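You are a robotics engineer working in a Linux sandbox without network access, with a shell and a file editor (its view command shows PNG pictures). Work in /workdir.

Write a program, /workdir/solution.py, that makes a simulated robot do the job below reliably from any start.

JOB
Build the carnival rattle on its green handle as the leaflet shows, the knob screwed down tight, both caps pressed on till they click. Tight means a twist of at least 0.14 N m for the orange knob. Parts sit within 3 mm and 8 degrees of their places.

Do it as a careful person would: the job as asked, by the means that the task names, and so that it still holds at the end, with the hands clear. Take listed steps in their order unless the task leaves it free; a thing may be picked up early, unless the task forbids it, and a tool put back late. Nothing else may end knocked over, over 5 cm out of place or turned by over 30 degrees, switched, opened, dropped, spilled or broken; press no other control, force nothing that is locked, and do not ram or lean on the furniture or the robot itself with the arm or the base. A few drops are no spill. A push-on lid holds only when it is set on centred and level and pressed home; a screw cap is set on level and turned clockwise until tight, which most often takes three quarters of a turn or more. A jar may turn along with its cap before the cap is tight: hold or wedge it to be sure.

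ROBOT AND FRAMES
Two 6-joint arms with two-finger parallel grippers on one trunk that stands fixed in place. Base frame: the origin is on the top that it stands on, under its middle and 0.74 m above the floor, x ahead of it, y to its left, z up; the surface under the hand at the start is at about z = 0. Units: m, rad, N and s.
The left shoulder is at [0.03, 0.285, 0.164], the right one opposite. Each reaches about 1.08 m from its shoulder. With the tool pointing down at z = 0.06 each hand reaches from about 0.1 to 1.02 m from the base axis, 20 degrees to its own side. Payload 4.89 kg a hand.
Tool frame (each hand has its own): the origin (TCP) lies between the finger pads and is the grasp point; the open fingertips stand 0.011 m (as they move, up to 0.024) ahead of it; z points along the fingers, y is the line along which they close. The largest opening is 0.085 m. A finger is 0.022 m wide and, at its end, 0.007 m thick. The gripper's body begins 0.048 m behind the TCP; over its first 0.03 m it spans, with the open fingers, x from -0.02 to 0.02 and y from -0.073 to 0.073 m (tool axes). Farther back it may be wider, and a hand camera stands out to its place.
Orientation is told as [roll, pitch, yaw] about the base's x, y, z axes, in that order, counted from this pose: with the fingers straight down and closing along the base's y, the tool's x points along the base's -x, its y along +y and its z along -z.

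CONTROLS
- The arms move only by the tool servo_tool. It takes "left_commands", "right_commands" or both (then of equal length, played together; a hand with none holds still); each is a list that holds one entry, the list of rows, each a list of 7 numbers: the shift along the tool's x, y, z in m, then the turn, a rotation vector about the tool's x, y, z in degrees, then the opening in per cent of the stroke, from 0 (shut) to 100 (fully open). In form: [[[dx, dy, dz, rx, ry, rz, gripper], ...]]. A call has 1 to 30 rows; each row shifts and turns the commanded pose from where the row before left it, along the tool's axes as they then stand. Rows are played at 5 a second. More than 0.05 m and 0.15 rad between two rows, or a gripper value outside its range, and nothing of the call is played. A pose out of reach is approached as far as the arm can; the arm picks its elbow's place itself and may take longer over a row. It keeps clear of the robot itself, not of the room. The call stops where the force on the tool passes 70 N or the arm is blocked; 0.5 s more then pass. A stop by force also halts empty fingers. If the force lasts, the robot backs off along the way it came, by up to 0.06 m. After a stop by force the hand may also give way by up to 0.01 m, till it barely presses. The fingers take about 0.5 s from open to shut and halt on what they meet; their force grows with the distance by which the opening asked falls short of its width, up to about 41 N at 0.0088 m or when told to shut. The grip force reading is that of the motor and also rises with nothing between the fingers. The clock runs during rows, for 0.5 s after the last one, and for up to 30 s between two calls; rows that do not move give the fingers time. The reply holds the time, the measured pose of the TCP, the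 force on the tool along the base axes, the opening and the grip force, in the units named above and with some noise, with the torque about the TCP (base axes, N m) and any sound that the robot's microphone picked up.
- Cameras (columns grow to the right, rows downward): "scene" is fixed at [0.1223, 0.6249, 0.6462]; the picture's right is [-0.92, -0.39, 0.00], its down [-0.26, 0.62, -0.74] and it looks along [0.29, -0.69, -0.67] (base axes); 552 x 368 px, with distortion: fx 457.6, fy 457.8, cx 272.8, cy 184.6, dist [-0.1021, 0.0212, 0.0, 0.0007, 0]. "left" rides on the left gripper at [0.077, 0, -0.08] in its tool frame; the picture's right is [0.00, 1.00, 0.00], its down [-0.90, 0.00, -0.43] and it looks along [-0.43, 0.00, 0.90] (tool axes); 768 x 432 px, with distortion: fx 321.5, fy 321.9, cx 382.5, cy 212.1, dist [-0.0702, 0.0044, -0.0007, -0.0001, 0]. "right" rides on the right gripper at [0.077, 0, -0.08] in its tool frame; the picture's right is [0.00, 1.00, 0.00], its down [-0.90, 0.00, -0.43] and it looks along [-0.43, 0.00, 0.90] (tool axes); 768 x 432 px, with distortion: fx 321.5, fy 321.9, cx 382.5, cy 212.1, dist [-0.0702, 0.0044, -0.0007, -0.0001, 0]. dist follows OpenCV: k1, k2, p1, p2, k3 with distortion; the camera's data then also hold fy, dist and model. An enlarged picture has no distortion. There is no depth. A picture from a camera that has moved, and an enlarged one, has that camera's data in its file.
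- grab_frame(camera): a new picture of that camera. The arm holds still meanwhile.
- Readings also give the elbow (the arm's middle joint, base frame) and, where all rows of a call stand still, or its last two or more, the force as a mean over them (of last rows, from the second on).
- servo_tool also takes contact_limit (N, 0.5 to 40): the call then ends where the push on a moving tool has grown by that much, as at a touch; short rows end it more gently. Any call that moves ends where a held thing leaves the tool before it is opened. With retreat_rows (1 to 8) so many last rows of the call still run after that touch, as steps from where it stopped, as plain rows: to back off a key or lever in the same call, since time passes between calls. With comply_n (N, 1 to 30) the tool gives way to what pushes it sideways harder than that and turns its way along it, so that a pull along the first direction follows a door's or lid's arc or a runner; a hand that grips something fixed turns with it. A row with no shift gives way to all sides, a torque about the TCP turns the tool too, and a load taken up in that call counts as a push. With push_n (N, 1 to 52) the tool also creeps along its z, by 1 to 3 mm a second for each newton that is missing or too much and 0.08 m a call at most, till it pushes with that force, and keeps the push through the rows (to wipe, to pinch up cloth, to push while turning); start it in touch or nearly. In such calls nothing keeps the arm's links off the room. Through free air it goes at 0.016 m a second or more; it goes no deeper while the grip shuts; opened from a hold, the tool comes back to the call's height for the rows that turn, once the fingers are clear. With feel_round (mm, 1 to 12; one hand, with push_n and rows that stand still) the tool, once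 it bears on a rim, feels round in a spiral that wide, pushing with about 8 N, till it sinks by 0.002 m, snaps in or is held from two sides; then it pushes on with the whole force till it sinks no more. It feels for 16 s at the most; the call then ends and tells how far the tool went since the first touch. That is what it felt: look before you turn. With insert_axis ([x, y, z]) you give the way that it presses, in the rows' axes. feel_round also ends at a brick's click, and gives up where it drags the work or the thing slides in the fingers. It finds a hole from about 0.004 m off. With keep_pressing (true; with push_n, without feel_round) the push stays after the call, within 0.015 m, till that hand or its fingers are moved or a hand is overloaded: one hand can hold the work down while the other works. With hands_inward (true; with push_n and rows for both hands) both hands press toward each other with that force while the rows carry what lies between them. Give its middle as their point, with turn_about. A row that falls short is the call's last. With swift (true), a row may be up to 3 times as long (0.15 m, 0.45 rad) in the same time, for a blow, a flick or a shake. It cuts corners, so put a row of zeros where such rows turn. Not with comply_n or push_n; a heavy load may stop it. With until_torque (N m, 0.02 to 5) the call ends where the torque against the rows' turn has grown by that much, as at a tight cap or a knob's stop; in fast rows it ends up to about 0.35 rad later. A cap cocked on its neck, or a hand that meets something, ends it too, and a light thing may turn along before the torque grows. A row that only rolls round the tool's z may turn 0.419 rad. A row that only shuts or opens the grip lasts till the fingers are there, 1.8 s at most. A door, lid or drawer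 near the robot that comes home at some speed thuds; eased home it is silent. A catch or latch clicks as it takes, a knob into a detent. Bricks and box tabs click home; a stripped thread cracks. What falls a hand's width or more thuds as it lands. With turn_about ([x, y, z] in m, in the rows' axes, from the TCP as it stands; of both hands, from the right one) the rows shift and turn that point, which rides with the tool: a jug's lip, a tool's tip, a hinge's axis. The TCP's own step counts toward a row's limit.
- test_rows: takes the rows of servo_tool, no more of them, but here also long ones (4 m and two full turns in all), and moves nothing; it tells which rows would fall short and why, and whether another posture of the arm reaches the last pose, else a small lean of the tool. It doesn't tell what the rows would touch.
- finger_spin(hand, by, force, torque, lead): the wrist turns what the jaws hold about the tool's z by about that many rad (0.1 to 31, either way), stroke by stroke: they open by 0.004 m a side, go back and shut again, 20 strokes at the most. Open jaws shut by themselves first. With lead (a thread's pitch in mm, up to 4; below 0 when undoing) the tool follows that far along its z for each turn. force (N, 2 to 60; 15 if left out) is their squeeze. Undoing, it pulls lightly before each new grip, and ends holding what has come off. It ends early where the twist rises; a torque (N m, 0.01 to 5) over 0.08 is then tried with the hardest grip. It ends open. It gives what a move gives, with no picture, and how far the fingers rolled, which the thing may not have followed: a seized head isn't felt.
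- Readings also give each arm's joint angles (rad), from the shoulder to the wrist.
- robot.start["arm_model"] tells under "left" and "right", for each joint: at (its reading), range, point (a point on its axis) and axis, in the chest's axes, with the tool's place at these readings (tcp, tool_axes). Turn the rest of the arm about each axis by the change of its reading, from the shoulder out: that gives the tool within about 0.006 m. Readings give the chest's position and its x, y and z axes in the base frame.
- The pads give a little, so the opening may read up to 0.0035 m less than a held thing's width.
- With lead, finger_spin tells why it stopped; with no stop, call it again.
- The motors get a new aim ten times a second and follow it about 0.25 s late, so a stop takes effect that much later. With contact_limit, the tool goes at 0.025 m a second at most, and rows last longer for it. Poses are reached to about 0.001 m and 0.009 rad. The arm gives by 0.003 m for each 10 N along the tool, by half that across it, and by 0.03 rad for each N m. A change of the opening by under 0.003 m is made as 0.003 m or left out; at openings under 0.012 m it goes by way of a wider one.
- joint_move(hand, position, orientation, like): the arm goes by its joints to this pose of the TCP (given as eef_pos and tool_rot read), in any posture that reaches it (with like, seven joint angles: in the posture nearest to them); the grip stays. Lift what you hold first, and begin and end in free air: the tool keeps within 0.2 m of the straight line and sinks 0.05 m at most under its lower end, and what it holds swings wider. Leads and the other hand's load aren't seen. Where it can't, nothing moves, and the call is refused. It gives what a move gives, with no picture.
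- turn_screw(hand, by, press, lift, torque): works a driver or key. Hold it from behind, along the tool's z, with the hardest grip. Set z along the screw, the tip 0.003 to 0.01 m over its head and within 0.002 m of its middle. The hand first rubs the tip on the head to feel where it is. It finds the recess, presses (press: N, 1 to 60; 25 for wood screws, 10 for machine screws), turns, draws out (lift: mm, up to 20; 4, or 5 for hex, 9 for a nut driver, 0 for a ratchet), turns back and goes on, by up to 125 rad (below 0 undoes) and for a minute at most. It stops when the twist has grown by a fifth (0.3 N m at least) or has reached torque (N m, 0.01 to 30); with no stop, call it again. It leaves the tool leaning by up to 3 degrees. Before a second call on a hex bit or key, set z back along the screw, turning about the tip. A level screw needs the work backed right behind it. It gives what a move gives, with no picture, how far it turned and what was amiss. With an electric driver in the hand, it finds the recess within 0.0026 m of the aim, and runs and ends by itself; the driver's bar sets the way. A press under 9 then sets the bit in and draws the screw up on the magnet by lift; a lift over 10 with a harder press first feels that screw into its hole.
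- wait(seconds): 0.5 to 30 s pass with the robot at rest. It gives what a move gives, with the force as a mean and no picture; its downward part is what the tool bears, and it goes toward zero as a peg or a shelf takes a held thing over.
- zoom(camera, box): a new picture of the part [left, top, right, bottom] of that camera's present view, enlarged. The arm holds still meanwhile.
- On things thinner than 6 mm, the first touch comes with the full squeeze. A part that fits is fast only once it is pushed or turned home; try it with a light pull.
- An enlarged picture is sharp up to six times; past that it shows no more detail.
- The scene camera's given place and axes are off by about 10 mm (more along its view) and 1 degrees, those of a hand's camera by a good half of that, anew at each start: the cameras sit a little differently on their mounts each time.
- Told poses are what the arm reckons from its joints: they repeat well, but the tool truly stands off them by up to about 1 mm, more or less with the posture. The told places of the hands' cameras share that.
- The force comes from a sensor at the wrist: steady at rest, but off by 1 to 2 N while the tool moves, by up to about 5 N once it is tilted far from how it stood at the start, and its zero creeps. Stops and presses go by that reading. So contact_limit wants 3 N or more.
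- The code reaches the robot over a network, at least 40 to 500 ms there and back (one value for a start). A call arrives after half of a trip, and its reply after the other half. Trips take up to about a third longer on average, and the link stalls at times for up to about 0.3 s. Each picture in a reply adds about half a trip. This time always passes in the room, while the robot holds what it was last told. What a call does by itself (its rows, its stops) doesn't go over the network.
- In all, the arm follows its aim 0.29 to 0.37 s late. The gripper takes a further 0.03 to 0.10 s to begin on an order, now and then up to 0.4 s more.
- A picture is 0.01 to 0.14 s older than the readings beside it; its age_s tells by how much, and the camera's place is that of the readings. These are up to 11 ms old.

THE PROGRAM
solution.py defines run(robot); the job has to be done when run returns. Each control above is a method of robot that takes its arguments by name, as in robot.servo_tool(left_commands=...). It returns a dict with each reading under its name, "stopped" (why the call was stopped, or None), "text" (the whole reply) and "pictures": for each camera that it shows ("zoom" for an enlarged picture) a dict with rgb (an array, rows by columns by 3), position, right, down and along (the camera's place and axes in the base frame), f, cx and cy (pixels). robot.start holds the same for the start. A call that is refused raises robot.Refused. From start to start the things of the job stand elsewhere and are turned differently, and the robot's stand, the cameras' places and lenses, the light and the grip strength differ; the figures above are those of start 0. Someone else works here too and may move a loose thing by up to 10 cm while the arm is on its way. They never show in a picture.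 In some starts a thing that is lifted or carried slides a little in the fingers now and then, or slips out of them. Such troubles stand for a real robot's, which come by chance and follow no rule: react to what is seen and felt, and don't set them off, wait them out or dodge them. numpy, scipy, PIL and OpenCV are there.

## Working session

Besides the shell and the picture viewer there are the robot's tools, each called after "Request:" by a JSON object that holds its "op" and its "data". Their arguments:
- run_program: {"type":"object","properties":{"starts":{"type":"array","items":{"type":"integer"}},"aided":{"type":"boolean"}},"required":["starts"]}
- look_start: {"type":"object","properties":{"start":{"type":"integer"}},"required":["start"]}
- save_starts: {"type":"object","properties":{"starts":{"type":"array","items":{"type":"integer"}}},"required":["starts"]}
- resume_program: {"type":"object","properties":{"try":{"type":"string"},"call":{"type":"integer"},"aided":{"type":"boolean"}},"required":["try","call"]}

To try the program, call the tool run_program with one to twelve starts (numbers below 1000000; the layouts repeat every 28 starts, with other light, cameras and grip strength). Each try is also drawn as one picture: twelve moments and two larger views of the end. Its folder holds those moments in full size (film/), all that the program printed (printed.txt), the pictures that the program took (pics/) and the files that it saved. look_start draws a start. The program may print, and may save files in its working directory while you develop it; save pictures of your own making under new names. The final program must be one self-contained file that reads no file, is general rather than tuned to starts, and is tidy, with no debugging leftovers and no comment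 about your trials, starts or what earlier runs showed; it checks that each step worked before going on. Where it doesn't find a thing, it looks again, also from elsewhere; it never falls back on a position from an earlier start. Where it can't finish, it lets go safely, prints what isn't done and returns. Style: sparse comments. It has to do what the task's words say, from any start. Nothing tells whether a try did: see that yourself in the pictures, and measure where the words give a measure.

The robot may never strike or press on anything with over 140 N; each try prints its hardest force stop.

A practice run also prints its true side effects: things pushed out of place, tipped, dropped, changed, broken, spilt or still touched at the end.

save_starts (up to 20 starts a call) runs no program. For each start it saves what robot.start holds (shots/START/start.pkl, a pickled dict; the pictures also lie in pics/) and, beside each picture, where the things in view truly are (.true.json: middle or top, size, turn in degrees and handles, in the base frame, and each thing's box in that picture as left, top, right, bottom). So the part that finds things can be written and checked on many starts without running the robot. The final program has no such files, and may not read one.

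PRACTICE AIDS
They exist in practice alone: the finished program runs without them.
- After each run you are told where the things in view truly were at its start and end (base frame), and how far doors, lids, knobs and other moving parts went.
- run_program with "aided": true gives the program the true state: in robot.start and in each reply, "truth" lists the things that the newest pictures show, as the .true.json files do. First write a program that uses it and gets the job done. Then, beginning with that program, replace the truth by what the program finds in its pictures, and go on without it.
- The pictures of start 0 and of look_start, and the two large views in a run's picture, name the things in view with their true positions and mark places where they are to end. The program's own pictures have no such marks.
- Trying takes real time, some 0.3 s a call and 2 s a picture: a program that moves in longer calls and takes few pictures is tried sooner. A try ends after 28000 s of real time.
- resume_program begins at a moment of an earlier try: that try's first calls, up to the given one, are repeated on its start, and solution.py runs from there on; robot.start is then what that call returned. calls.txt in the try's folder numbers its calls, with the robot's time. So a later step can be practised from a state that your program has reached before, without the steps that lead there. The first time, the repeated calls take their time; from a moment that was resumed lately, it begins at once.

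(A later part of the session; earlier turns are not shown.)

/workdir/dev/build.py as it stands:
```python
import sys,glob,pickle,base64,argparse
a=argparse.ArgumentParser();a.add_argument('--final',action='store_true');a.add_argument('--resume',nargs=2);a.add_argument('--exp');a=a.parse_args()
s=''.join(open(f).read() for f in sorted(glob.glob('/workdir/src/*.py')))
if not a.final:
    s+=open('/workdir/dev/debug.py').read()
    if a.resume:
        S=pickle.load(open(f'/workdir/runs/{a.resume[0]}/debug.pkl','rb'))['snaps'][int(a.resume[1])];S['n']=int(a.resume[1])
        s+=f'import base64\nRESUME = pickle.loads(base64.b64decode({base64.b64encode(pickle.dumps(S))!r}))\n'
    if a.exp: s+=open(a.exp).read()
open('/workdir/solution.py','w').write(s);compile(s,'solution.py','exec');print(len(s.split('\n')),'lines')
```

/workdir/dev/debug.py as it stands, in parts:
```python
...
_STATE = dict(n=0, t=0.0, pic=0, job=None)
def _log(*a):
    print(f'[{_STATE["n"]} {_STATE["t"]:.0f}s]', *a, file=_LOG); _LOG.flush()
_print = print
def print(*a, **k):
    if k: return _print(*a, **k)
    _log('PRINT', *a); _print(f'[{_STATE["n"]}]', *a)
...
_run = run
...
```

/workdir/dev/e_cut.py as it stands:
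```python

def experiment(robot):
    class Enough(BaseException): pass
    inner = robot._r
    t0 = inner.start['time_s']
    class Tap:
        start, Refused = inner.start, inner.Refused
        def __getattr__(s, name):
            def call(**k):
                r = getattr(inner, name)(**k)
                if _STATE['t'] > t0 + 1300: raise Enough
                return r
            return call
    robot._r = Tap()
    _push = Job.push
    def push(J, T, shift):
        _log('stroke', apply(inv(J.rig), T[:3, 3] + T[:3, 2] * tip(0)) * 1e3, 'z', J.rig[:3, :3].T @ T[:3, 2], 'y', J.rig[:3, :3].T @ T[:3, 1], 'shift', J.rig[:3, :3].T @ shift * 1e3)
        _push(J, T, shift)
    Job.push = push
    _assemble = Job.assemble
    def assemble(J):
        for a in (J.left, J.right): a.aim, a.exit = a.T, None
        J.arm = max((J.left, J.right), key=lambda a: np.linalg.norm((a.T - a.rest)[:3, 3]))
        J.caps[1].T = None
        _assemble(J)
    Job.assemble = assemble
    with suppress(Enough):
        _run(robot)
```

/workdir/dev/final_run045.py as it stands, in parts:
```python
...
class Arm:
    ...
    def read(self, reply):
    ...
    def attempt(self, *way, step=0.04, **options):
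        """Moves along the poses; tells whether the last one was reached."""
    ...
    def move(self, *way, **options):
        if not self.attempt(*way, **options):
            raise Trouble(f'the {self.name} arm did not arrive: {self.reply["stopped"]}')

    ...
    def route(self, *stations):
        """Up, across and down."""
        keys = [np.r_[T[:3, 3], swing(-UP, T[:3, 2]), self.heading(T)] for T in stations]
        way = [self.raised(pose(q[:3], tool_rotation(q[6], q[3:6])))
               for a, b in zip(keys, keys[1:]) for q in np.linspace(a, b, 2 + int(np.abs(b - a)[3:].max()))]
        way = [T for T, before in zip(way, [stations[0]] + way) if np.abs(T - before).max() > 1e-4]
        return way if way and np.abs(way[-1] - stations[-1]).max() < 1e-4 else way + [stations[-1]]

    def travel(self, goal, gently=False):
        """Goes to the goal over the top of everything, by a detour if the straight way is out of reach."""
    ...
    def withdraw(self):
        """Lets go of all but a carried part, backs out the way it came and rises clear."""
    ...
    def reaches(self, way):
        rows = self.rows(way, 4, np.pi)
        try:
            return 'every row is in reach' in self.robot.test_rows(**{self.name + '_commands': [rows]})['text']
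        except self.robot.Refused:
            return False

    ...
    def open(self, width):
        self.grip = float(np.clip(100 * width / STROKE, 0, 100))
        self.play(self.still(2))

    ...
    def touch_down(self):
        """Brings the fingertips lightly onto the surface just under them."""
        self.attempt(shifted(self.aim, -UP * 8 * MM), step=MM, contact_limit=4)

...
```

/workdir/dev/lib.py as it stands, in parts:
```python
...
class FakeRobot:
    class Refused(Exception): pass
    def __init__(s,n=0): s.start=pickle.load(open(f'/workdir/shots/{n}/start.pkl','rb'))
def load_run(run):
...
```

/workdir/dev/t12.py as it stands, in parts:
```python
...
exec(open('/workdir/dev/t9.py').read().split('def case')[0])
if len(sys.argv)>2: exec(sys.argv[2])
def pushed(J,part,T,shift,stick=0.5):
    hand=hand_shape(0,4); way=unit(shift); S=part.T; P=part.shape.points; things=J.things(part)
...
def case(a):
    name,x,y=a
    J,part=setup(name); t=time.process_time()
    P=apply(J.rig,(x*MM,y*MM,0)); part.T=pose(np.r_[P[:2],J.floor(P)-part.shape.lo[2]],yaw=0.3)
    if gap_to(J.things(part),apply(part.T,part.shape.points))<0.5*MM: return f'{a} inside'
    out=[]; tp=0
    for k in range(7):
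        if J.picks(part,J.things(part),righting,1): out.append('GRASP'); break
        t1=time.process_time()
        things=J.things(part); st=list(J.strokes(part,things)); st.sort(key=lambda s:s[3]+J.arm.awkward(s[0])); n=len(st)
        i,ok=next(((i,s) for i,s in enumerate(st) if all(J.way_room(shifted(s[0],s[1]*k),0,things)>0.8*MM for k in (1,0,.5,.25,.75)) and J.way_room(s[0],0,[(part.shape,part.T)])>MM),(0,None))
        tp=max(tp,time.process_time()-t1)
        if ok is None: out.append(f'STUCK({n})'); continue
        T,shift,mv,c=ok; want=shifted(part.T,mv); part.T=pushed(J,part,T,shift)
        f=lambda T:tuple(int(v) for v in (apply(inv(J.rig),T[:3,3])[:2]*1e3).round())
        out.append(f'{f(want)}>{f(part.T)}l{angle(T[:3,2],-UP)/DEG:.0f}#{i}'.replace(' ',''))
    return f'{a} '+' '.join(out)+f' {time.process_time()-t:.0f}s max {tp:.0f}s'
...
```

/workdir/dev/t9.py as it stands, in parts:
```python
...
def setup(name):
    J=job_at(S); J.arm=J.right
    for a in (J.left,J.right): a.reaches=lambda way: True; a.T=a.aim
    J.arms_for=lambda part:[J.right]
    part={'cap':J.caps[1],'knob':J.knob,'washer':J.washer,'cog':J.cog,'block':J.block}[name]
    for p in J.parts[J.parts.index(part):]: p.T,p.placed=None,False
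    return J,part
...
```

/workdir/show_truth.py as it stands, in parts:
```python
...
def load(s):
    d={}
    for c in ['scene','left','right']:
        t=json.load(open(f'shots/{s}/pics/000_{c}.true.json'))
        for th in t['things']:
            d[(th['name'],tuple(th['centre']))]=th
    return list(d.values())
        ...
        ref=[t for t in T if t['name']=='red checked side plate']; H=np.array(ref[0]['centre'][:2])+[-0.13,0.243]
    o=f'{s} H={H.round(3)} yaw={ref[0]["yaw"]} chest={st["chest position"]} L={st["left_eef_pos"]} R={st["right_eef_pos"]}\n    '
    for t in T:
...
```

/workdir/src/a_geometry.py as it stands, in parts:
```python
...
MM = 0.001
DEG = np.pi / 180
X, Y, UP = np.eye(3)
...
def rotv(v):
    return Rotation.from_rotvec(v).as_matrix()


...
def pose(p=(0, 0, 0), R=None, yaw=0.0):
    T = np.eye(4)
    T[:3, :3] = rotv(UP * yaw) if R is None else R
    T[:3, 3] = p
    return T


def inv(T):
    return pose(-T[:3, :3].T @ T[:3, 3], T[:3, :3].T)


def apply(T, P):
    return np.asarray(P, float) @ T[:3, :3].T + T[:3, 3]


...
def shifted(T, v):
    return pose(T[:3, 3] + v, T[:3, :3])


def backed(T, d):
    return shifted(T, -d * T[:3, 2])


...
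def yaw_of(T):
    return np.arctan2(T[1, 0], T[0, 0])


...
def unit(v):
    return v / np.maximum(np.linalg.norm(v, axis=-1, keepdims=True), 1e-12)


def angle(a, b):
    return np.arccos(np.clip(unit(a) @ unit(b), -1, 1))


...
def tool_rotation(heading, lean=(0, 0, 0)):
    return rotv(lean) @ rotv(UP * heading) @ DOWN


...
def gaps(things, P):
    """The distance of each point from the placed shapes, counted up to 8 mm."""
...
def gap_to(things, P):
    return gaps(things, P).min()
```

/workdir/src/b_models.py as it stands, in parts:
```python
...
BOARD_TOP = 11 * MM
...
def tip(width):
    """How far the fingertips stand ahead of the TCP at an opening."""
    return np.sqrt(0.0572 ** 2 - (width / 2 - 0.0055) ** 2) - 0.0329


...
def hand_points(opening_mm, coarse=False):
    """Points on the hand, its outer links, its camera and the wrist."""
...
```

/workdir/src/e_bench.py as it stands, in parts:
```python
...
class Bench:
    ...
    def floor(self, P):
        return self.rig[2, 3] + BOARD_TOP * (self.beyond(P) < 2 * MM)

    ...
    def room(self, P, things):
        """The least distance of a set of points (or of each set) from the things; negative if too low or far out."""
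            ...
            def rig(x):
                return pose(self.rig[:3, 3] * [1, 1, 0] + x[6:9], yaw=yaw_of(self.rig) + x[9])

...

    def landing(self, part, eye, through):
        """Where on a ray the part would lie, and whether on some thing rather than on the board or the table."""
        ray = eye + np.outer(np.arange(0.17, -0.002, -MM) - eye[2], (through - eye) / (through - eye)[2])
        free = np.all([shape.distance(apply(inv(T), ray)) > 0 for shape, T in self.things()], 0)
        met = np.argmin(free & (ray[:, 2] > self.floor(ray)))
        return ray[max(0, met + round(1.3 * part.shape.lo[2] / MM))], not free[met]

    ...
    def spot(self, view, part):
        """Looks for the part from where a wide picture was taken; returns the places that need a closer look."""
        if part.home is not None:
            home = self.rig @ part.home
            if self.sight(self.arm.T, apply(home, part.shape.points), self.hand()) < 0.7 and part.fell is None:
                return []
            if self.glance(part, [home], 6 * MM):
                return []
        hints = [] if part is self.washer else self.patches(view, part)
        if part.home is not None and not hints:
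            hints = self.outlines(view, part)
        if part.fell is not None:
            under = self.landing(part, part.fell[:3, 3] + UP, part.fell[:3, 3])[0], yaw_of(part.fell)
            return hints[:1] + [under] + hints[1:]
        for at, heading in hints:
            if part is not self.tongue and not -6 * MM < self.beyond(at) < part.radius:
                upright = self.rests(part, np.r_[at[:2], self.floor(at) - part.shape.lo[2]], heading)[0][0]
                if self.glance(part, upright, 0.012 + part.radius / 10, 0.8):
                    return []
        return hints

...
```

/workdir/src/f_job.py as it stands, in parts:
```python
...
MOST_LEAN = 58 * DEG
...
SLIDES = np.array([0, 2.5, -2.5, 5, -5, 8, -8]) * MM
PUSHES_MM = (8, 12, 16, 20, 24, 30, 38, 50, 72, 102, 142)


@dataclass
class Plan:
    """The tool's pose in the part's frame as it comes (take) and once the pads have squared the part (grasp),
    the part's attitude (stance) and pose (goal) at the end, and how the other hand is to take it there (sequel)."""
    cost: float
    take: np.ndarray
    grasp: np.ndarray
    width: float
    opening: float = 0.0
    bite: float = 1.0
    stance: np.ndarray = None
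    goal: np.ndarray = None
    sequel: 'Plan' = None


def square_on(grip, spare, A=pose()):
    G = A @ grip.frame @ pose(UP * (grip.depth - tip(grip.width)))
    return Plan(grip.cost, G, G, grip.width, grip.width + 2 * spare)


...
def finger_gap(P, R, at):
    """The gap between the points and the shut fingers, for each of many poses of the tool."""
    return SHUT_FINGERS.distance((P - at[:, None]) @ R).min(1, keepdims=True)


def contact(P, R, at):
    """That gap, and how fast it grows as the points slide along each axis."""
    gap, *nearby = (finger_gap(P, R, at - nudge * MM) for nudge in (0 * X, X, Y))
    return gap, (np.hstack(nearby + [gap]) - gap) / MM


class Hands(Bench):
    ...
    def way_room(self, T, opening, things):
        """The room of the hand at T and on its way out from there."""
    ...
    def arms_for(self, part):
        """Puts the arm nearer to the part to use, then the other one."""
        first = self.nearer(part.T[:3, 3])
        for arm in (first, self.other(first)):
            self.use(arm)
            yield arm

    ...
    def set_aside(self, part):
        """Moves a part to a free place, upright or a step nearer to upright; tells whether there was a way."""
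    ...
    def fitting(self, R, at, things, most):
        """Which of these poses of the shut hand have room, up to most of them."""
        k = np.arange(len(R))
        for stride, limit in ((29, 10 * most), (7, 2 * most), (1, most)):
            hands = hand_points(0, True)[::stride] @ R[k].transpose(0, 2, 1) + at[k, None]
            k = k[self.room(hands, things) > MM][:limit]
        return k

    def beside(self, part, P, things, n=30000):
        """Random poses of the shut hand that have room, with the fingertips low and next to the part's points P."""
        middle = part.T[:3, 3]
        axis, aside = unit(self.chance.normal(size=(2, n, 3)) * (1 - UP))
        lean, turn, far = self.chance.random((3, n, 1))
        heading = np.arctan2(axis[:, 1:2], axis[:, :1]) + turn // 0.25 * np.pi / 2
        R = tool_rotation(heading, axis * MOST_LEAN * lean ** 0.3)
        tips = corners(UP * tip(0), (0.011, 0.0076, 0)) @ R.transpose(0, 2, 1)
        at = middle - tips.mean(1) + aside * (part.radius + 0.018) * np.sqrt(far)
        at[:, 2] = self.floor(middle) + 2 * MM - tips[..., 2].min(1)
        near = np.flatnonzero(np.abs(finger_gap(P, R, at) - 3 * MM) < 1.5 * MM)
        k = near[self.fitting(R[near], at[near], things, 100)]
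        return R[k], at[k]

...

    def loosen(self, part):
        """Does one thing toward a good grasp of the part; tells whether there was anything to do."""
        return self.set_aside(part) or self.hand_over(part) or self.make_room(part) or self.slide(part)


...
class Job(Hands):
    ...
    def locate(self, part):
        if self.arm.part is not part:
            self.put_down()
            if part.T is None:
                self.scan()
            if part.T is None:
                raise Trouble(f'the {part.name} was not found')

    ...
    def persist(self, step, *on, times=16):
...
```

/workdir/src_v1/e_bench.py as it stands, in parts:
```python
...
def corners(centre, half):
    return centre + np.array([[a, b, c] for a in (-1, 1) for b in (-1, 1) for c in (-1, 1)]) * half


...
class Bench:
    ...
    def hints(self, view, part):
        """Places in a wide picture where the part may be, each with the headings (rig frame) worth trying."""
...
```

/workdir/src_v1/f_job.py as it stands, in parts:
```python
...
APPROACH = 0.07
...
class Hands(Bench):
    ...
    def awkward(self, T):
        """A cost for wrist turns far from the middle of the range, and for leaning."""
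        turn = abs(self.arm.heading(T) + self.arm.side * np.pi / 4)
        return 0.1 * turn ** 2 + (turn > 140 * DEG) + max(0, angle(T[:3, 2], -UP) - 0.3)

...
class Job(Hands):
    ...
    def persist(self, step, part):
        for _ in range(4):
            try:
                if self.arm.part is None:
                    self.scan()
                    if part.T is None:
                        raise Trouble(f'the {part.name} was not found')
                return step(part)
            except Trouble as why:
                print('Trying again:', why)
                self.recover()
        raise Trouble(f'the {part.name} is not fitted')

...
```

```bash
cd /workdir && python3 - <<'EOF'
s=open('src/f_job.py').read()
a=s.index('    def beside(self'); b=s.index('    def loosen(self')
new='''    def touches(self, part, P, things, on_top, n=30000):
        """Random poses of the shut hand that have room, with the fingertips low beside the part or over its middle."""
        middle, top = part.T[:3, 3], P[:, 2].max()
        axis, aside = unit(self.chance.normal(size=(2, n, 3)) * (1 - UP))
        lean, turn, far = self.chance.random((3, n, 1))
        heading = np.arctan2(axis[:, 1:2], axis[:, :1]) + turn // 0.25 * np.pi / 2
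        R = tool_rotation(heading, axis * MOST_LEAN * lean ** 0.3)
        tips = corners(UP * tip(0), (0.011, 0.0076, 0)) @ R.transpose(0, 2, 1)
        at = middle - tips.mean(1) + aside * (0.013 if on_top else part.radius + 0.018) * np.sqrt(far)
        at[:, 2] = (top if on_top else self.floor(middle)) + 2 * MM - tips[..., 2].min(1)
        if on_top:
            P = P[P[:, 2] > top - 0.5 * MM]
            P = P + 0.8 * (P.mean(0) - P)
        near = np.flatnonzero(np.abs(finger_gap(P, R, at) - (0.8 if on_top else 3) * MM) < 1.5 * MM)
        k = near[self.fitting(R[near], at[near], things, 100)]
        return R[k], at[k], np.full(len(k), on_top)

    def strokes(self, part, things):
        """Plays random pushes and drags through; yields those that get the part somewhere."""
        P, hindrance = apply(part.T, part.shape.points), self.hindrance(part, things)
        P = P[::len(P) // 150 + 1]
        margin = min(4 * MM, gap_to(things, P) - 1.5 * MM)
        found = [self.touches(part, P, things, k > 6 and not part.long) for k in range(12)]
        R, at, on_top = (np.concatenate(column * 8) for column in zip(*found))
        way = np.where(on_top[:, None], -R[..., 2], contact(P, R, at)[1]) + self.chance.normal(0, 0.5, at.shape)
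        way = unit(way * (1 - UP))
        lever = np.abs(np.cross(way, at + R[..., 2] * tip(0) - part.T[:3, 3])[:, 2])
        moved, live = 0 * at, np.arange(len(at))
        for length in range(2, max(STROKES_MM) + 1, 2):
            shift = way * length * MM
            moved[on_top] = shift[on_top]
            gap, slope = contact(P, R[live], (at + shift - moved)[live])
            heading = unit(unit(slope) + way[live])
            moved[live] += heading * np.clip(-gap / (heading * slope).sum(1, keepdims=True).clip(0.1), 0, 2.5 * MM)
            points = P + moved[live, None]
            stuck = (gaps(things, points) < margin) | (self.floor(points) > points[..., 2] + 4 * MM)
            live = live[~stuck.any(1) & (gap[:, 0] < 5 * MM)]
            if length in STROKES_MM:
                live = np.sort(self.chance.permutation(live)[:4000])
                live = live[self.fitting(R[live], (at + shift)[live], things, 4000)]
                for k in live[np.linalg.norm(moved[live], axis=1) > max(3, length / 2 - 3) * MM]:
                    cost = (hindrance(*3 * np.round(moved[k] / (3 * MM))) + 3 * angle(moved[k], way[k])
                            + 100 * max(0, lever[k] - 0.012) + 2 * on_top[k])
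                    yield Stroke(cost, pose(at[k], R[k]), shift[k], moved[k], on_top[k])

    def has_room(self, stroke, part, things):
        way = [shifted(stroke.start, stroke.shift * k - UP * 2 * MM * stroke.on_top) for k in (1, 0, 0.5, 0.25, 0.75)]
        return (all(self.way_room(T, 0, things) > 0.8 * MM for T in way)
                and self.way_room(stroke.start, 0, [(part.shape, part.T)]) > 0.8 * MM)

    def slide(self, part):
        """Pushes or drags a part that cannot be gripped where it lies toward the open; tells whether there was a way."""
        if self.arm.part or part.T[2, 3] > 0.06:
            return False
        things = self.things(part)
        strokes = list(self.strokes(part, things))
        for arm in self.arms_for(part):
            refused = []
            for stroke in sorted(strokes, key=lambda s: s.cost + arm.awkward(s.start)):
                T = stroke.start
                if any(np.abs(T - S)[:3, :3].max() < 0.12 for S in refused) or not self.has_room(stroke, part, things):
                    continue
                if arm.reaches(arm.route(arm.aim, backed(T, APPROACH)) + [T, shifted(T, stroke.shift)]):
                    self.sweep(part, stroke)
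                    return True
                refused.append(T)
                if len(refused) > 25:
                    break
        return False

    def sweep(self, part, stroke):
        """Sets the shut fingertips down and moves them along, just over the board or bearing on the part."""
        arm, T, shift = self.arm, stroke.start, stroke.shift
        arm.grip = 0.0
        arm.travel(backed(T, APPROACH), gently=True)
        arm.exit = arm.aim[:3, 3]
        arm.move(shifted(T, UP * MM), step=5 * MM, contact_limit=6)
        arm.touch_down()
        z = max(arm.T[2, 3], T[2, 3] - 4 * MM) + (-1.3 if stroke.on_top else 0.6) * MM
        for _ in range(2):
            arm.attempt(pose(np.r_[arm.T[:2, 3], z], T[:3, :3]))
            if arm.attempt(pose(np.r_[(T[:3, 3] + shift)[:2], z], T[:3, :3]), step=4 * MM, contact_limit=6):
                break
        share = (arm.T - T)[:3, 3] @ shift / (shift @ shift)
        part.fell, part.T = shifted(part.T, stroke.moved * share), None
        arm.attempt(shifted(arm.T, UP * 3 * MM - unit(shift) * 3 * MM * (not stroke.on_top)))
        arm.exit = backed(arm.aim, APPROACH)[:3, 3]
        arm.withdraw()

'''
s=s[:a]+new+s[b:]
s=s.replace('PUSHES_MM','STROKES_MM')
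s=s.replace('''

def square_on(''','''

@dataclass
class Stroke:
    """A level move of the shut hand, beside a part or on top of it, and how far the part should be moved by it."""
    cost: float
    start: np.ndarray
    shift: np.ndarray
    moved: np.ndarray
    on_top: bool


def square_on(''',1)
open('src/f_job.py','w').write(s)
e=open('src/e_bench.py').read()
e=e.replace('''    def landing(self, part, eye, through):
        """Where on a ray the part would lie, and whether on some thing rather than on the board or the table."""
        ray = eye + np.outer(np.arange(0.17, -0.002, -MM)''','''    def landing(self, part, eye, through, top=0.17):
        """Where on a ray the part would lie, and whether on some thing rather than on the board or the table."""
        ray = eye + np.outer(np.arange(top, -0.002, -MM)''')
e=e.replace('''            under = self.landing(part, part.fell[:3, 3] + UP, part.fell[:3, 3])[0], yaw_of(part.fell)
            return hints[:1] + [under] + hints[1:]
''','''            P = part.fell[:3, 3]
            under = self.landing(part, P + UP, P, min(0.17, P[2] + 0.05))[0], yaw_of(part.fell)
            return [under] + hints if P[2] < 0.04 else hints[:1] + [under] + hints[1:]
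''')
open('src/e_bench.py','w').write(e)
t=open('dev/t12.py').read()
t=t.replace("s[3]+J.arm.awkward(s[0])","s.cost+J.arm.awkward(s.start)")
t=t.replace("all(J.way_room(shifted(s[0],s[1]*k),0,things)>0.8*MM for k in (1,0,.5,.25,.75)) and J.way_room(s[0],0,[(part.shape,part.T)])>MM","(J.rig[:3,1]@s.start[:3,2])<np.sin(NEAR*DEG) and J.has_room(s,part,things)")
t=t.replace("T,shift,mv,c=ok; want=shifted(part.T,mv); part.T=pushed(J,part,T,shift)","T,shift=ok.start,ok.shift; want=shifted(part.T,ok.moved); part.T=want if ok.on_top else pushed(J,part,T,shift)")
t=t.replace("out.append(f'{f(want)}","out.append(f'{\"D\" if ok.on_top else \"P\"}{f(want)}")
t=t.replace("if len(sys.argv)>2","NEAR=30\nif len(sys.argv)>2").replace("range(7)","range(4)")
open('dev/t12.py','w').write(t)
e=open('dev/e_cut.py').read()
a=e.index('    _push = '); b=e.index('    _assemble = ')
e=e[:a]+'''    _sweep = Job.sweep
    def sweep(J, part, s):
        T = s.start
        _log('stroke', apply(inv(J.rig), T[:3, 3] + T[:3, 2] * tip(0)) * 1e3, 'z', J.rig[:3, :3].T @ T[:3, 2], 'y', J.rig[:3, :3].T @ T[:3, 1], 'shift', J.rig[:3, :3].T @ s.shift * 1e3, s.on_top)
        _sweep(J, part, s)
    Job.sweep = sweep
'''+e[b:]
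e=e.replace('t0 + 1300','t0 + 600')
open('dev/e_cut.py','w').write(e)
EOF
export OMP_NUM_THREADS=1 OPENBLAS_NUM_THREADS=1; time timeout 570 python3 dev/t12.py "[('cap',83,10),('cap',83,10),('cap',64,0),('cap',92,16),('knob',80,5),('cap',40,-18)]"
```

```text
('cap', 83, 10) P(81,-5)>(80,-3)l45#3362 P(82,-14)>(83,-8)l44#10305 STUCK(15424) STUCK(15800) 165s max 37s
('cap', 83, 10) P(81,-5)>(80,-3)l45#3362 P(82,-14)>(83,-8)l44#10305 STUCK(15424) STUCK(15800) 166s max 38s
('cap', 64, 0) D(13,133)>(13,133)l40#883 GRASP 57s max 40s
('cap', 92, 16) D(-44,58)>(-44,58)l45#96 GRASP 28s max 18s
('knob', 80, 5) P(49,-26)>(68,-12)l37#512 GRASP 29s max 20s
('cap', 40, -18) P(44,-9)>(43,-11)l52#9680 P(43,0)>(43,-3)l26#10483 STUCK(14155) P(38,-7)>(41,-4)l44#12869 185s max 40s
real	6m54.706s
user	10m5.967s
sys	0m26.250s
```

```bash
cd /workdir && cat > dev/t13.py <<'EOF'
import sys
exec(open('/workdir/dev/t9.py').read().split('def case')[0])
name,x,y=eval(sys.argv[1])
J,part=setup(name)
P=apply(J.rig,(x*MM,y*MM,0)); part.T=pose(np.r_[P[:2],J.floor(P)-part.shape.lo[2]],yaw=0.3)
things=J.things(part); P=apply(part.T,part.shape.points); P=P[::len(P)//150+1]
names=['holders','stand','spindle','post']+[p.name for p in J.parts if p.T is not None and p is not part]
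for rep in range(25):
    R,at,_=J.touches(part,P,things,True)
    for r,a in zip(R,at):
        T=shifted(pose(a,r),-UP*2*MM); z=J.rig[:3,:3].T@r[:,2]
        if z[1]>0: continue
        H=apply(T,hand_points(0)); g={n:round(gap_to([t],H)*1e3,1) for n,t in zip(names,things) if gap_to([t],H)<3*MM}
        out=backed(T,APPROACH)
        bar=[int(J.room(apply(S,hand_points(0)),[])<0) for S in (T,backed(T,.02),backed(T,.045),out,shifted(out,UP*.035))]
        print(f'lean {angle(z,-UP)/DEG:.0f} az {np.arctan2(z[1],z[0])/DEG:.0f} xz {r[2,0]:.2f}',g,bar,round(J.way_room(T,0,things)*1e3,1))
EOF
export OMP_NUM_THREADS=1 OPENBLAS_NUM_THREADS=1; time python3 dev/t13.py "('cap',83,10)" | head -40
```

```text
lean 53 az -63 xz 0.00 {'blue plate': np.float64(2.5), 'checked plate': np.float64(-1.9)} [0, 1, 1, 1, 1] -1000.0
lean 49 az -72 xz 0.00 {'blue plate': np.float64(1.2), 'checked plate': np.float64(-1.0)} [0, 0, 1, 1, 0] -1000.0
lean 56 az -126 xz 0.00 {'post': np.float64(0.3), 'checked plate': np.float64(2.3)} [1, 1, 1, 1, 1] -1000.0
lean 55 az -52 xz -0.00 {'blue plate': np.float64(2.0), 'checked plate': np.float64(-2.4)} [0, 0, 0, 1, 0] -1000.0
lean 55 az -48 xz 0.00 {'blue plate': np.float64(2.4), 'checked plate': np.float64(-2.6)} [1, 0, 0, 0, 0] -1000.0
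lean 48 az -76 xz 0.00 {'blue plate': np.float64(-0.9), 'checked plate': np.float64(-0.9)} [0, 0, 1, 1, 0] -1000.0
lean 54 az -60 xz 0.00 {'blue plate': np.float64(2.3), 'checked plate': np.float64(-2.2)} [0, 0, 1, 1, 1] -1000.0
lean 51 az -73 xz 0.78 {'post': np.float64(1.8)} [0, 1, 1, 1, 1] -1000.0
lean 53 az -65 xz -0.00 {'blue plate': np.float64(2.8), 'checked plate': np.float64(-1.8)} [0, 1, 1, 1, 1] -1000.0
lean 51 az -73 xz -0.00 {'blue plate': np.float64(2.6), 'checked plate': np.float64(-1.4)} [0, 1, 1, 1, 1] -1000.0
lean 54 az -60 xz -0.00 {'checked plate': np.float64(-2.1)} [0, 0, 1, 1, 1] -1000.0
lean 55 az -51 xz -0.00 {'blue plate': np.float64(-1.2), 'cog': np.float64(-0.1), 'checked plate': np.float64(-2.4)} [0, 0, 0, 0, 0] -2.4
lean 54 az -52 xz -0.00 {'blue plate': np.float64(0.9), 'cog': np.float64(0.4), 'checked plate': np.float64(-2.0)} [0, 0, 0, 0, 0] -2.0
lean 55 az -49 xz 0.00 {'blue plate': np.float64(-2.1), 'cog': np.float64(2.3), 'checked plate': np.float64(-2.3)} [0, 0, 0, 0, 0] -2.3
lean 50 az -68 xz -0.00 {'post': np.float64(1.3), 'blue plate': np.float64(1.6), 'checked plate': np.float64(-1.2)} [0, 0, 1, 1, 0] -1000.0
lean 50 az -83 xz -0.00 {'blue plate': np.float64(2.1), 'checked plate': np.float64(-1.1)} [0, 1, 1, 1, 1] -1000.0
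lean 56 az -50 xz -0.00 {'blue plate': np.float64(1.1), 'cog': np.float64(1.9), 'checked plate': np.float64(-2.8)} [1, 0, 0, 0, 0] -1000.0
lean 51 az -75 xz -0.78 {} [1, 1, 1, 1, 1] -1000.0
lean 49 az -86 xz -0.00 {'blue plate': np.float64(2.9), 'checked plate': np.float64(-0.9)} [0, 1, 1, 1, 1] -1000.0
lean 50 az -105 xz 0.00 {'holders': np.float64(2.2), 'checked plate': np.float64(0.0)} [0, 1, 1, 1, 1] -1000.0
lean 46 az -77 xz 0.72 {'post': np.float64(0.2)} [0, 0, 0, 0, 0] 0.2
lean 51 az -111 xz -0.00 {'holders': np.float64(0.2), 'checked plate': np.float64(0.2)} [0, 1, 1, 1, 1] -1000.0
lean 51 az -110 xz 0.00 {'holders': np.float64(1.1), 'checked plate': np.float64(-1.2)} [0, 1, 1, 1, 1] -1000.0
lean 49 az -80 xz -0.00 {'post': np.float64(1.8), 'blue plate': np.float64(1.4), 'checked plate': np.float64(-1.0)} [0, 1, 1, 1, 0] -1000.0
lean 45 az -89 xz -0.00 {'post': np.float64(1.1), 'blue plate': np.float64(-2.1), 'block': np.float64(0.8), 'checked plate': np.float64(-1.3)} [0, 0, 0, 1, 0] -1000.0
lean 53 az -68 xz -0.80 {'holders': np.float64(-3.6), 'blue plate': np.float64(1.3)} [0, 1, 1, 1, 1] -1000.0
lean 51 az -76 xz -0.78 {'post': np.float64(1.2)} [0, 1, 1, 1, 1] -1000.0
lean 50 az -80 xz 0.77 {'post': np.float64(1.9)} [0, 1, 1, 1, 1] -1000.0
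lean 52 az -70 xz 0.79 {'post': np.float64(1.3)} [0, 1, 1, 1, 1] -1000.0
lean 48 az -75 xz -0.00 {'post': np.float64(1.9), 'blue plate': np.float64(0.4), 'checked plate': np.float64(-0.9)} [0, 0, 1, 1, 0] -1000.0
lean 47 az -85 xz 0.00 {'post': np.float64(1.6), 'blue plate': np.float64(-1.2), 'block': np.float64(0.8), 'checked plate': np.float64(-1.0)} [0, 0, 1, 1, 0] -1000.0
lean 48 az -71 xz 0.75 {'blue plate': np.float64(1.2)} [0, 0, 0, 1, 0] -1000.0
lean 43 az -74 xz 0.68 {'post': np.float64(0.2), 'blue plate': np.float64(-0.3), 'cog': np.float64(2.2)} [0, 0, 0, 0, 0] -0.3
lean 55 az -125 xz 0.00 {'post': np.float64(1.3), 'checked plate': np.float64(2.2)} [1, 1, 1, 1, 1] -1000.0
lean 50 az -106 xz 0.00 {'holders': np.float64(1.3), 'post': np.float64(1.7), 'block': np.float64(2.1), 'checked plate': np.float64(-1.1)} [0, 1, 1, 1, 1] -1000.0
lean 54 az -49 xz -0.00 {'blue plate': np.float64(-1.4), 'cog': np.float64(-1.4), 'checked plate': np.float64(-2.3)} [0, 0, 0, 0, 0] -2.3
lean 54 az -54 xz -0.00 {'blue plate': np.float64(0.4), 'cog': np.float64(1.9), 'checked plate': np.float64(-2.1)} [0, 0, 0, 1, 0] -1000.0
lean 52 az -64 xz 0.00 {'blue plate': np.float64(2.9), 'checked plate': np.float64(-1.5)} [0, 0, 1, 1, 0] -1000.0
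lean 47 az -91 xz 0.00 {'blue plate': np.float64(0.9), 'checked plate': np.float64(-0.7)} [0, 0, 1, 1, 0] -1000.0
lean 47 az -75 xz -0.74 {'holders': np.float64(1.9), 'post': np.float64(2.7)} [0, 0, 0, 1, 0] -1000.0Traceback (most recent call last):
  File "/workdir/dev/t13.py", line 16, in <module>
    print(f'lean {angle(z,-UP)/DEG:.0f} az {np.arctan2(z[1],z[0])/DEG:.0f} xz {r[2,0]:.2f}',g,bar,round(J.way_room(T,0,things)*1e3,1))
    ~~~~~^^^^^^^^^^^^^^^^^^^^^^^^^^^^^^^^^^^^^^^^^^^^^^^^^^^^^^^^^^^^^^^^^^^^^^^^^^^^^^^^^^^^^^^^^^^^^^^^^^^^^^^^^^^^^^^^^^^^^^^^^^^^^
BrokenPipeError: [Errno 32] Broken pipe

real	0m3.315s
user	0m3.044s
sys	0m0.157s
```

```bash
cd /workdir && cat > dev/e_lean.py <<'EOF'

def experiment(robot):
    J = Job(robot)
    for a in (J.left, J.right): a.aim = a.T; a.travel(a.rest)
    for px, py in ((0.235, -0.08), (0.285, -0.08), (0.285, 0.07), (0.235, -0.2)):
        for arm in (J.left, J.right):
            _print(px, py, arm.name)
            for cam in (0, 180):
                row = []
                for az in (-30, 0, 30):
                    ok = 0
                    for lean in (25, 35, 45, 55):
                        if cam == 0 and lean > 45: break
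                        axis = rotv(UP * az * DEG) @ -Y
                        R = tool_rotation((az + cam) * DEG, axis * lean * DEG)
                        T = pose(np.array([px, py, 0.022]) - R[:, 2] * 0.024, R)
                        if arm.reaches(arm.route(arm.aim, backed(T, APPROACH)) + [T]): ok = lean
                        else: break
                    row.append(ok)
                _print('   camera', 'up' if R[2, 0] > 0 else 'down', row)
EOF
python3 dev/build.py --resume 046_start1023 286 --exp dev/e_lean.py
```

```text
1997 lines
```

Request:
{"op": "resume_program", "data": {"try": "045_start1023", "call": 289}}

```text
start 1023: the program ran to its end; ended at 595 s after 131 calls; force stops 0; side effects: none; picture: runs/052_start1023/film.png
truly, at the start (base frame, m): blue side plate middle [0.368, 0.122, 0.04], turned -90.0 degrees; yellow cog middle [0.235, 0.129, 0.023], turned -119.0 degrees; purple slotted block middle [0.302, 0.222, 0.023], turned -132.0 degrees; thin wooden tongue middle [0.368, -0.07, 0.026], turned -90.0 degrees; red checked side plate middle [0.368, -0.258, 0.022], turned -90.0 degrees; white washer middle [0.298, -0.205, 0.021], turned -90.0 degrees; orange knob middle [0.293, -0.07, 0.02], turned -20.0 degrees; pink cap middle [0.217, -0.254, 0.017], turned -123.0 degrees; pink cap middle [0.334, -0.128, 0.017], turned 88.0 degrees; rattle leaflet middle [0.56, -0.025, 0.133], turned -85.0 degrees
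truly, at the end (base frame, m): teal painting t-shirt middle [0.52, -0.564, 0.036], its own corners (two of the hem, then the upper outer ends) [[0.599, -0.56, 0.005], [0.527, -0.568, 0.005], [0.471, -0.466, 0.005], [0.575, -0.641, 0.005]], the middle of its top edge [0.436, -0.541, 0.009], 20% lying open; shirt basket middle [0.523, -0.555, 0.045], turned 90.0 degrees; folded teal t-shirt middle [0.263, -0.605, 0.031], turned -89.0 degrees; folded teal t-shirt middle [0.273, -0.601, 0.01], turned -91.0 degrees
0.235 -0.08 left
   camera down [35, 35, 45]
   camera up [35, 35, 55]
0.235 -0.08 right
   camera down [45, 25, 25]
   camera up [45, 25, 25]
0.285 -0.08 left
   camera down [45, 35, 45]
   camera up [45, 35, 55]
0.285 -0.08 right
   camera down [45, 35, 25]
   camera up [55, 35, 25]
0.285 0.07 left
   camera down [35, 35, 45]
   camera up [25, 35, 55]
0.285 0.07 right
   camera down [45, 45, 45]
   camera up [55, 45, 45]
0.235 -0.2 left
   camera down [35, 0, 0]
   camera up [35, 0, 0]
0.235 -0.2 right
   camera down [25, 0, 0]
   camera up [35, 0, 0]
[417] end 578 s, cpu 1
```

```bash
cd /workdir && python3 - <<'EOF'
s=open('src/f_job.py').read()
s=s.replace('''        """Which of these poses of the shut hand have room, up to most of them."""
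        k = np.arange(len(R))
        for stride, limit in ((29, 10 * most), (7, 2 * most), (1, most)):
            hands = hand_points(0, True)[::stride] @ R[k].transpose(0, 2, 1) + at[k, None]
''','''        """Which of these poses of the shut hand seem to have room, also backed off; up to most of them."""
        k, P = np.arange(len(R)), np.vstack([hand_points(0, True), hand_points(0, True)[::5] - UP * APPROACH])
        for stride, limit in ((29, 10 * most), (7, 2 * most), (1, most)):
            hands = P[::stride] @ R[k].transpose(0, 2, 1) + at[k, None]
''')
s=s.replace("[:3, :3].max() < 0.12 for S","[:3, :3].max() < 0.2 for S").replace("if len(refused) > 25:","if len(refused) > 40:")
open('src/f_job.py','w').write(s)
EOF
export OMP_NUM_THREADS=1 OPENBLAS_NUM_THREADS=1; time timeout 570 python3 dev/t12.py "[('cap',83,10),('cap',64,0),('cap',86,14),('washer',80,5),('cap',40,-18),('block',62,0)]" "NEAR=46"; cat dev/e_drop.py
```

```text
('cap', 83, 10) P(81,-5)>(80,-3)l45#2687 P(78,7)>(78,5)l53#10565 P(84,-10)>(83,-7)l45#7705 D(53,-146)>(53,-146)l58#61 191s max 61s
('cap', 64, 0) D(64,-142)>(64,-142)l39#19 GRASP 50s max 41s
('cap', 86, 14) D(37,147)>(37,147)l41#3 GRASP 28s max 20s
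('washer', 80, 5) D(-50,62)>(-50,62)l47#376 GRASP 14s max 12s
('cap', 40, -18) D(94,-149)>(94,-149)l37#0 GRASP 49s max 40s
('block', 62, 0) D(89,-139)>(89,-139)l45#34 GRASP 27s max 25s

# ---- practice of drop recovery
_DROPS, _LEFT = {}, {}
_play = Arm.play
def _drop_play(self, rows, **options):
    part = self.part
    if part and part.name in _DROPS and not options:
        k = _DROPS[part.name]
        if k < len(rows) - 1:
            del _DROPS[part.name]
            rows = [list(r) for r in rows[:k + 2]] if k + 2 <= 30 else [[0] * 7] * 2
            for r in rows[-2:]: r[6] = min(100, 100 * (self.width + 0.005) / STROKE)
            self.read(self.robot.servo_tool(**{self.name + '_commands': [rows]}))
            _log('DROP', part.name, apply(inv(_STATE['job'].rig), self.T[:3, 3]) * 1e3)
            _print('dropped', part.name, 'at call', _STATE['n'], 'z', round(self.T[2, 3] * 1e3))
            return _play(self, self.still(3))
        _DROPS[part.name] -= len(rows)
    return _play(self, rows, **options)
Arm.play = _drop_play
_KEYS = dict(zip('blue cog block tongue checked washer knob first second'.split(), 'blue cog block tongue checked washer knob cap cap'.split()))
def experiment(robot):
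    rng = np.random.default_rng(int(robot.start['pictures']['scene']['rgb'].sum()) + DROP_SEED if 'scene' in robot.start.get('pictures', {}) else DROP_SEED)
    for p in kit():
        r = DROP_RATE.get(p.name, DROP_RATE[None]); _LEFT[p.name] = int(r) + (rng.random() < r % 1)
    _fetch, _fit = Job.fetch, Job.fit
    def fetch(self, part):
        _fetch(self, part)
        if _LEFT[part.name]:
            _LEFT[part.name] -= 1; _DROPS[part.name] = int(rng.integers(*DROP_ROWS))
    class Enough(Exception): pass
    def fit(self, part):
        _fit(self, part)
        if part.name == STOP_AFTER: raise Enough
    Job.fetch, Job.fit = fetch, fit
    inner = robot._r
    class Tap:
        start, Refused = inner.start, inner.Refused
        def __getattr__(s, name):
            def call(**k):
                r = getattr(inner, name)(**k)
                J = _STATE['job']
                if _STATE['t'] > 2600 or time.process_time() > 700: raise Enough
                if name == 'grab_frame' and J.rig is not None and 'truth' in r:
                    for p in J.parts:
                        if p.fell is not None and p.T is None:
                            for t in (r['truth']['things'] if isinstance(r['truth'], dict) and 'things' in r['truth'] else r['truth']):
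                                try:
                                    if _KEYS[p.name.split()[0]] in t['name'] and ('plate' in p.name) == ('plate' in t['name']):
                                        _log('TRUTH', t['name'], apply(inv(J.rig), t.get('centre', t.get('middle'))) * 1e3, {a: b for a, b in t.items() if a in ('yaw', 'tilt', 'foot_top_z')})
                                except Exception as e: _log('TRUTH?', repr(t)[:200])
                return r
            return call
    robot._r = Tap()
    with suppress(Enough):
        _run(robot)
DROP_SEED = 1
DROP_ROWS = (2, 14)
DROP_RATE = {None: 0.55, 'tongue': 0}
STOP_AFTER = None
real	3m15.783s
user	5m46.545s
sys	0m14.964s
```

```bash
cd /workdir && python3 - <<'EOF'
s=open('src/f_job.py').read()
s=s.replace("+ 100 * max(0, lever[k] - 0.012) + 2 * on_top[k])","+ 100 * max(0, lever[k] - 0.012) + on_top[k] * (1.5 + 0.045 * length))")
open('src/f_job.py','w').write(s)
open('dev/e_under.py','w').write('''
def experiment(robot):
    import hashlib
    class Enough(BaseException): pass
    SETS = [dict(c0=(84, 15), knob=(-40, 0)), dict(knob=(78, 3), c1=(141, 3)), dict(c0=(64, -2), c1=(10, -33)), dict(c1=(46, -14), knob=(118, 40))]
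    key = round(robot.start['left_eef_pos'][0] * 1e4)
    S = SETS[KEYS.get(key, key % 4)]
    _assemble = Job.assemble
    def assemble(J):
        _print('setup', S, J.rig[:2, 3])
        for key, p in (('c0', J.caps[0]), ('c1', J.caps[1]), ('knob', J.knob)):
            def put():
                J.locate(p)
                J.free_places = lambda part: [pose(apply(J.rig, (S[key][0] * MM, S[key][1] * MM, BOARD_TOP)) - UP * part.shape.lo[2], yaw=a * DEG) for a in range(0, 360, 30)]
                try: _print(key, J.set_aside(p))
                finally: del J.free_places
            if key in S: J.persist(put)
        J.clear_site = lambda p: None
        _assemble(J)
    Job.assemble = assemble
    _sweep = Job.sweep
    def sweep(J, part, s):
        T = s.start
        _log('stroke', part.name, apply(inv(J.rig), part.T[:3, 3])[:2] * 1e3, 'tip', apply(inv(J.rig), T[:3, 3] + T[:3, 2] * tip(0)) * 1e3, 'z', J.rig[:3, :3].T @ T[:3, 2], 'shift', (J.rig[:3, :3].T @ s.shift * 1e3)[:2], s.on_top)
        _sweep(J, part, s)
    Job.sweep = sweep
    inner = robot._r
    class Tap:
        start, Refused = inner.start, inner.Refused
        def __getattr__(s, name):
            def call(**k):
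                r = getattr(inner, name)(**k)
                if _STATE['t'] > 1900 or time.process_time() > 900: raise Enough
                return r
            return call
    robot._r = Tap()
    with suppress(Enough):
        _run(robot)
''')
import pickle
K={round(pickle.load(open(f'shots/{n}/start.pkl','rb'))['left_eef_pos'][0]*1e4):k for k,n in enumerate((0,1,5,3))}
print(K)
open('dev/e_under.py','a').write(f'KEYS = {K}\n')
EOF
python3 dev/build.py --exp dev/e_under.py
```

```text
{5311: 0, 4693: 1, 5529: 2, 5340: 3}
2014 lines
```

Request:
{"op": "run_program", "data": {"starts": [0,1,5,3]}}

```text
start 0: the program ran to its end; ended at 691 s after 309 calls; force stops 0; side effects: none; picture: runs/053_start0/film.png
truly, at the start (base frame, m): blue side plate middle [0.368, 0.122, 0.04], turned -90.0 degrees; yellow cog middle [0.288, -0.091, 0.023], turned -177.0 degrees; purple slotted block middle [0.269, 0.228, 0.023], turned -84.0 degrees; thin wooden tongue middle [0.368, -0.07, 0.026], turned -90.0 degrees; red checked side plate middle [0.368, -0.258, 0.022], turned -90.0 degrees; white washer middle [0.298, -0.205, 0.021], turned -90.0 degrees; orange knob middle [0.319, -0.248, 0.02], turned 16.0 degrees; pink cap middle [0.347, 0.002, 0.017], turned 171.0 degrees; pink cap middle [0.316, 0.002, 0.017], turned 161.0 degrees; rattle leaflet middle [0.549, 0.009, 0.133], turned -92.0 degrees; rattle handle middle [0.238, -0.015, 0.082], turned -90.0 degrees
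truly, at the end (base frame, m): blue side plate middle [0.239, -0.073, 0.117], turned -90.0 degrees; yellow cog middle [0.238, -0.015, 0.114], turned -89.0 degrees; purple slotted block middle [0.239, -0.132, 0.114], turned -90.0 degrees; thin wooden tongue middle [0.239, -0.084, 0.113], turned -90.0 degrees; red checked side plate middle [0.239, -0.073, 0.129], turned -89.0 degrees; white washer middle [0.238, -0.015, 0.134], turned -132.0 degrees; orange knob middle [0.238, -0.015, 0.147], turned 1.0 degrees; pink cap middle [0.228, -0.134, 0.139], turned 95.0 degrees; pink cap middle [0.249, -0.134, 0.139], turned 42.0 degrees; teal painting t-shirt middle [0.52, -0.564, 0.036], its own corners (two of the hem, then the upper outer ends) [[0.599, -0.56, 0.005], [0.527, -0.568, 0.005], [0.471, -0.466, 0.005], [0.575, -0.641, 0.005]], the middle of its top edge [0.436, -0.541, 0.009], 20% lying open; shirt basket middle [0.523, -0.555, 0.045], turned 90.0 degrees; folded teal t-shirt middle [0.263, -0.605, 0.031], turned -89.0 degrees; folded teal t-shirt middle [0.273, -0.601, 0.01], turned -91.0 degrees
setup {'c0': (84, 15), 'knob': (-40, 0)} [ 0.24 -0.01]
c0 False
knob False
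[309] end 691 s, cpu 52

start 1: the program ran to its end; ended at 1184 s after 488 calls; force stops 1, the hardest at 70 N; side effects: none; picture: runs/053_start1/film.png
truly, at the start (base frame, m): blue side plate middle [0.418, 0.272, 0.04], turned -90.0 degrees; yellow cog middle [0.352, 0.177, 0.023], turned -134.0 degrees; purple slotted block middle [0.306, 0.312, 0.023], turned 103.0 degrees; thin wooden tongue middle [0.418, 0.08, 0.026], turned -90.0 degrees; red checked side plate middle [0.418, -0.108, 0.022], turned -90.0 degrees; white washer middle [0.348, -0.055, 0.021], turned -90.0 degrees; orange knob middle [0.35, 0.097, 0.02], turned -142.0 degrees; pink cap middle [0.312, -0.014, 0.017], turned 174.0 degrees; pink cap middle [0.344, -0.017, 0.017], turned -61.0 degrees; rattle leaflet middle [0.604, 0.121, 0.133], turned -93.0 degrees; rattle handle middle [0.288, 0.135, 0.082], turned -90.0 degrees; rattle work board middle [0.343, 0.08, 0.05], turned -90.0 degrees
truly, at the end (base frame, m): blue side plate middle [0.289, 0.076, 0.117], turned -90.0 degrees; yellow cog middle [0.288, 0.135, 0.114], turned 179.0 degrees; purple slotted block middle [0.289, 0.017, 0.114], turned -89.0 degrees; red checked side plate middle [0.289, 0.076, 0.129], turned -90.0 degrees; white washer middle [0.288, 0.134, 0.134], turned -131.0 degrees; orange knob middle [0.288, 0.135, 0.147], turned -31.0 degrees; pink cap middle [0.278, 0.014, 0.139], turned 23.0 degrees; pink cap middle [0.299, 0.015, 0.139], turned 0.0 degrees; red tape gun middle [0.187, -0.686, 0.029], turned 10.0 degrees; carton leaflet middle [0.527, -0.97, 0.133], turned -90.0 degrees; folded teal t-shirt middle [0.313, -0.455, 0.031], turned -89.0 degrees; brown carton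 left top flap middle [0.278, -0.86, 0.008], turned to 0.0 degrees (shut 90.0, open 0.0); folded teal t-shirt middle [0.323, -0.451, 0.01], turned -91.0 degrees
truly, parts that move: brown carton left top flap turns from 90 (shut) to 0 (open) degrees: 0 at the start, 0 to 0 on the way, 0 at the end
setup {'knob': (78, 3), 'c1': (141, 3)} [0.29 0.13]
c1 True
knob True
[488] end 1184 s, cpu 308

start 5: the program ran to its end; ended at 1902 s after 748 calls; force stops 0; side effects: none; picture: runs/053_start5/film.png
truly, at the start (base frame, m): blue side plate middle [0.368, 0.122, 0.04], turned -90.0 degrees; yellow cog middle [0.299, -0.005, 0.023], turned 30.0 degrees; purple slotted block middle [0.329, 0.244, 0.019], turned 49.0 degrees; thin wooden tongue middle [0.368, -0.07, 0.026], turned -90.0 degrees; red checked side plate middle [0.368, -0.258, 0.022], turned -90.0 degrees; white washer middle [0.298, -0.205, 0.021], turned -90.0 degrees; orange knob middle [0.317, -0.063, 0.02], turned -154.0 degrees; pink cap middle [0.212, -0.194, 0.017], turned -179.0 degrees; rattle leaflet middle [0.566, 0.012, 0.133], turned -85.0 degrees
truly, at the end (base frame, m): blue side plate middle [0.239, -0.073, 0.117], turned -90.0 degrees; yellow cog middle [0.238, -0.015, 0.114], turned 91.0 degrees; purple slotted block middle [0.239, -0.132, 0.114], turned -90.0 degrees; red checked side plate middle [0.239, -0.073, 0.129], turned -89.0 degrees; white washer middle [0.238, -0.015, 0.134], turned -133.0 degrees; orange knob middle [0.238, -0.015, 0.147], turned 91.0 degrees; pink cap middle [0.196, -0.08, 0.017], turned 180.0 degrees; pink cap middle [0.249, -0.135, 0.139], turned 163.0 degrees; rattle work board middle [0.293, -0.07, 0.05],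 turned -90.0 degrees; rattle leaflet middle [0.566, 0.012, 0.133], turned -85.0 degrees
setup {'c0': (64, -2), 'c1': (10, -33)} [ 0.24 -0.01]
c0 True
c1 False
[492] Trying again: there is no way to take the first cap
[748] end 1901 s, cpu 871

start 3: the program ran to its end; ended at 1015 s after 444 calls; force stops 0; side effects: none; picture: runs/053_start3/film.png
truly, at the start (base frame, m): blue side plate middle [0.418, 0.122, 0.04], turned -90.0 degrees; yellow cog middle [0.29, 0.094, 0.023], turned -89.0 degrees; purple slotted block middle [0.348, 0.183, 0.023], turned 108.0 degrees; thin wooden tongue middle [0.418, -0.07, 0.026], turned -90.0 degrees; red checked side plate middle [0.418, -0.258, 0.022], turned -90.0 degrees; white washer middle [0.348, -0.205, 0.021], turned -90.0 degrees; orange knob middle [0.279, -0.104, 0.02], turned -10.0 degrees; pink cap middle [0.259, 0.045, 0.017], turned -109.0 degrees; pink cap middle [0.379, -0.027, 0.017], turned -173.0 degrees; teal painting t-shirt middle [0.57, -0.564, 0.036], its own corners (two of the hem, then the upper outer ends) [[0.649, -0.56, 0.005], [0.577, -0.568, 0.005], [0.521, -0.466, 0.005], [0.625, -0.641, 0.005]], the middle of its top edge [0.486, -0.541, 0.009], 20% lying open; shirt basket middle [0.573, -0.555, 0.045], turned 90.0 degrees; rattle leaflet middle [0.603, -0.056, 0.133], turned -86.0 degrees; rattle handle middle [0.288, -0.015, 0.082], turned -90.0 degrees
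truly, at the end (base frame, m): blue side plate middle [0.289, -0.074, 0.117], turned -90.0 degrees; purple slotted block middle [0.289, -0.134, 0.114], turned -90.0 degrees; red checked side plate middle [0.289, -0.074, 0.129], turned -89.0 degrees; orange knob middle [0.288, -0.016, 0.147], turned 150.0 degrees; pink cap middle [0.3, -0.136, 0.139], turned -79.0 degrees; pink cap middle [0.279, -0.136, 0.139], turned -61.0 degrees; folded teal t-shirt middle [0.313, -0.605, 0.031], turned -89.0 degrees; teal painting t-shirt middle [0.57, -0.564, 0.036], its own corners (two of the hem, then the upper outer ends) [[0.649, -0.56, 0.005], [0.577, -0.568, 0.005], [0.521, -0.466, 0.005], [0.625, -0.641, 0.005]], the middle of its top edge [0.486, -0.541, 0.009], 20% lying open; folded teal t-shirt middle [0.323, -0.601, 0.01], turned -91.0 degrees; shirt basket middle [0.573, -0.555, 0.045], turned 90.0 degrees; red tape gun middle [0.187, -0.836, 0.029], turned 10.0 degrees
setup {'c1': (46, -14), 'knob': (118, 40)} [ 0.29 -0.01]
c1 True
knob True
[159] Trying again: the block did not go on
[444] end 1015 s, cpu 163
```

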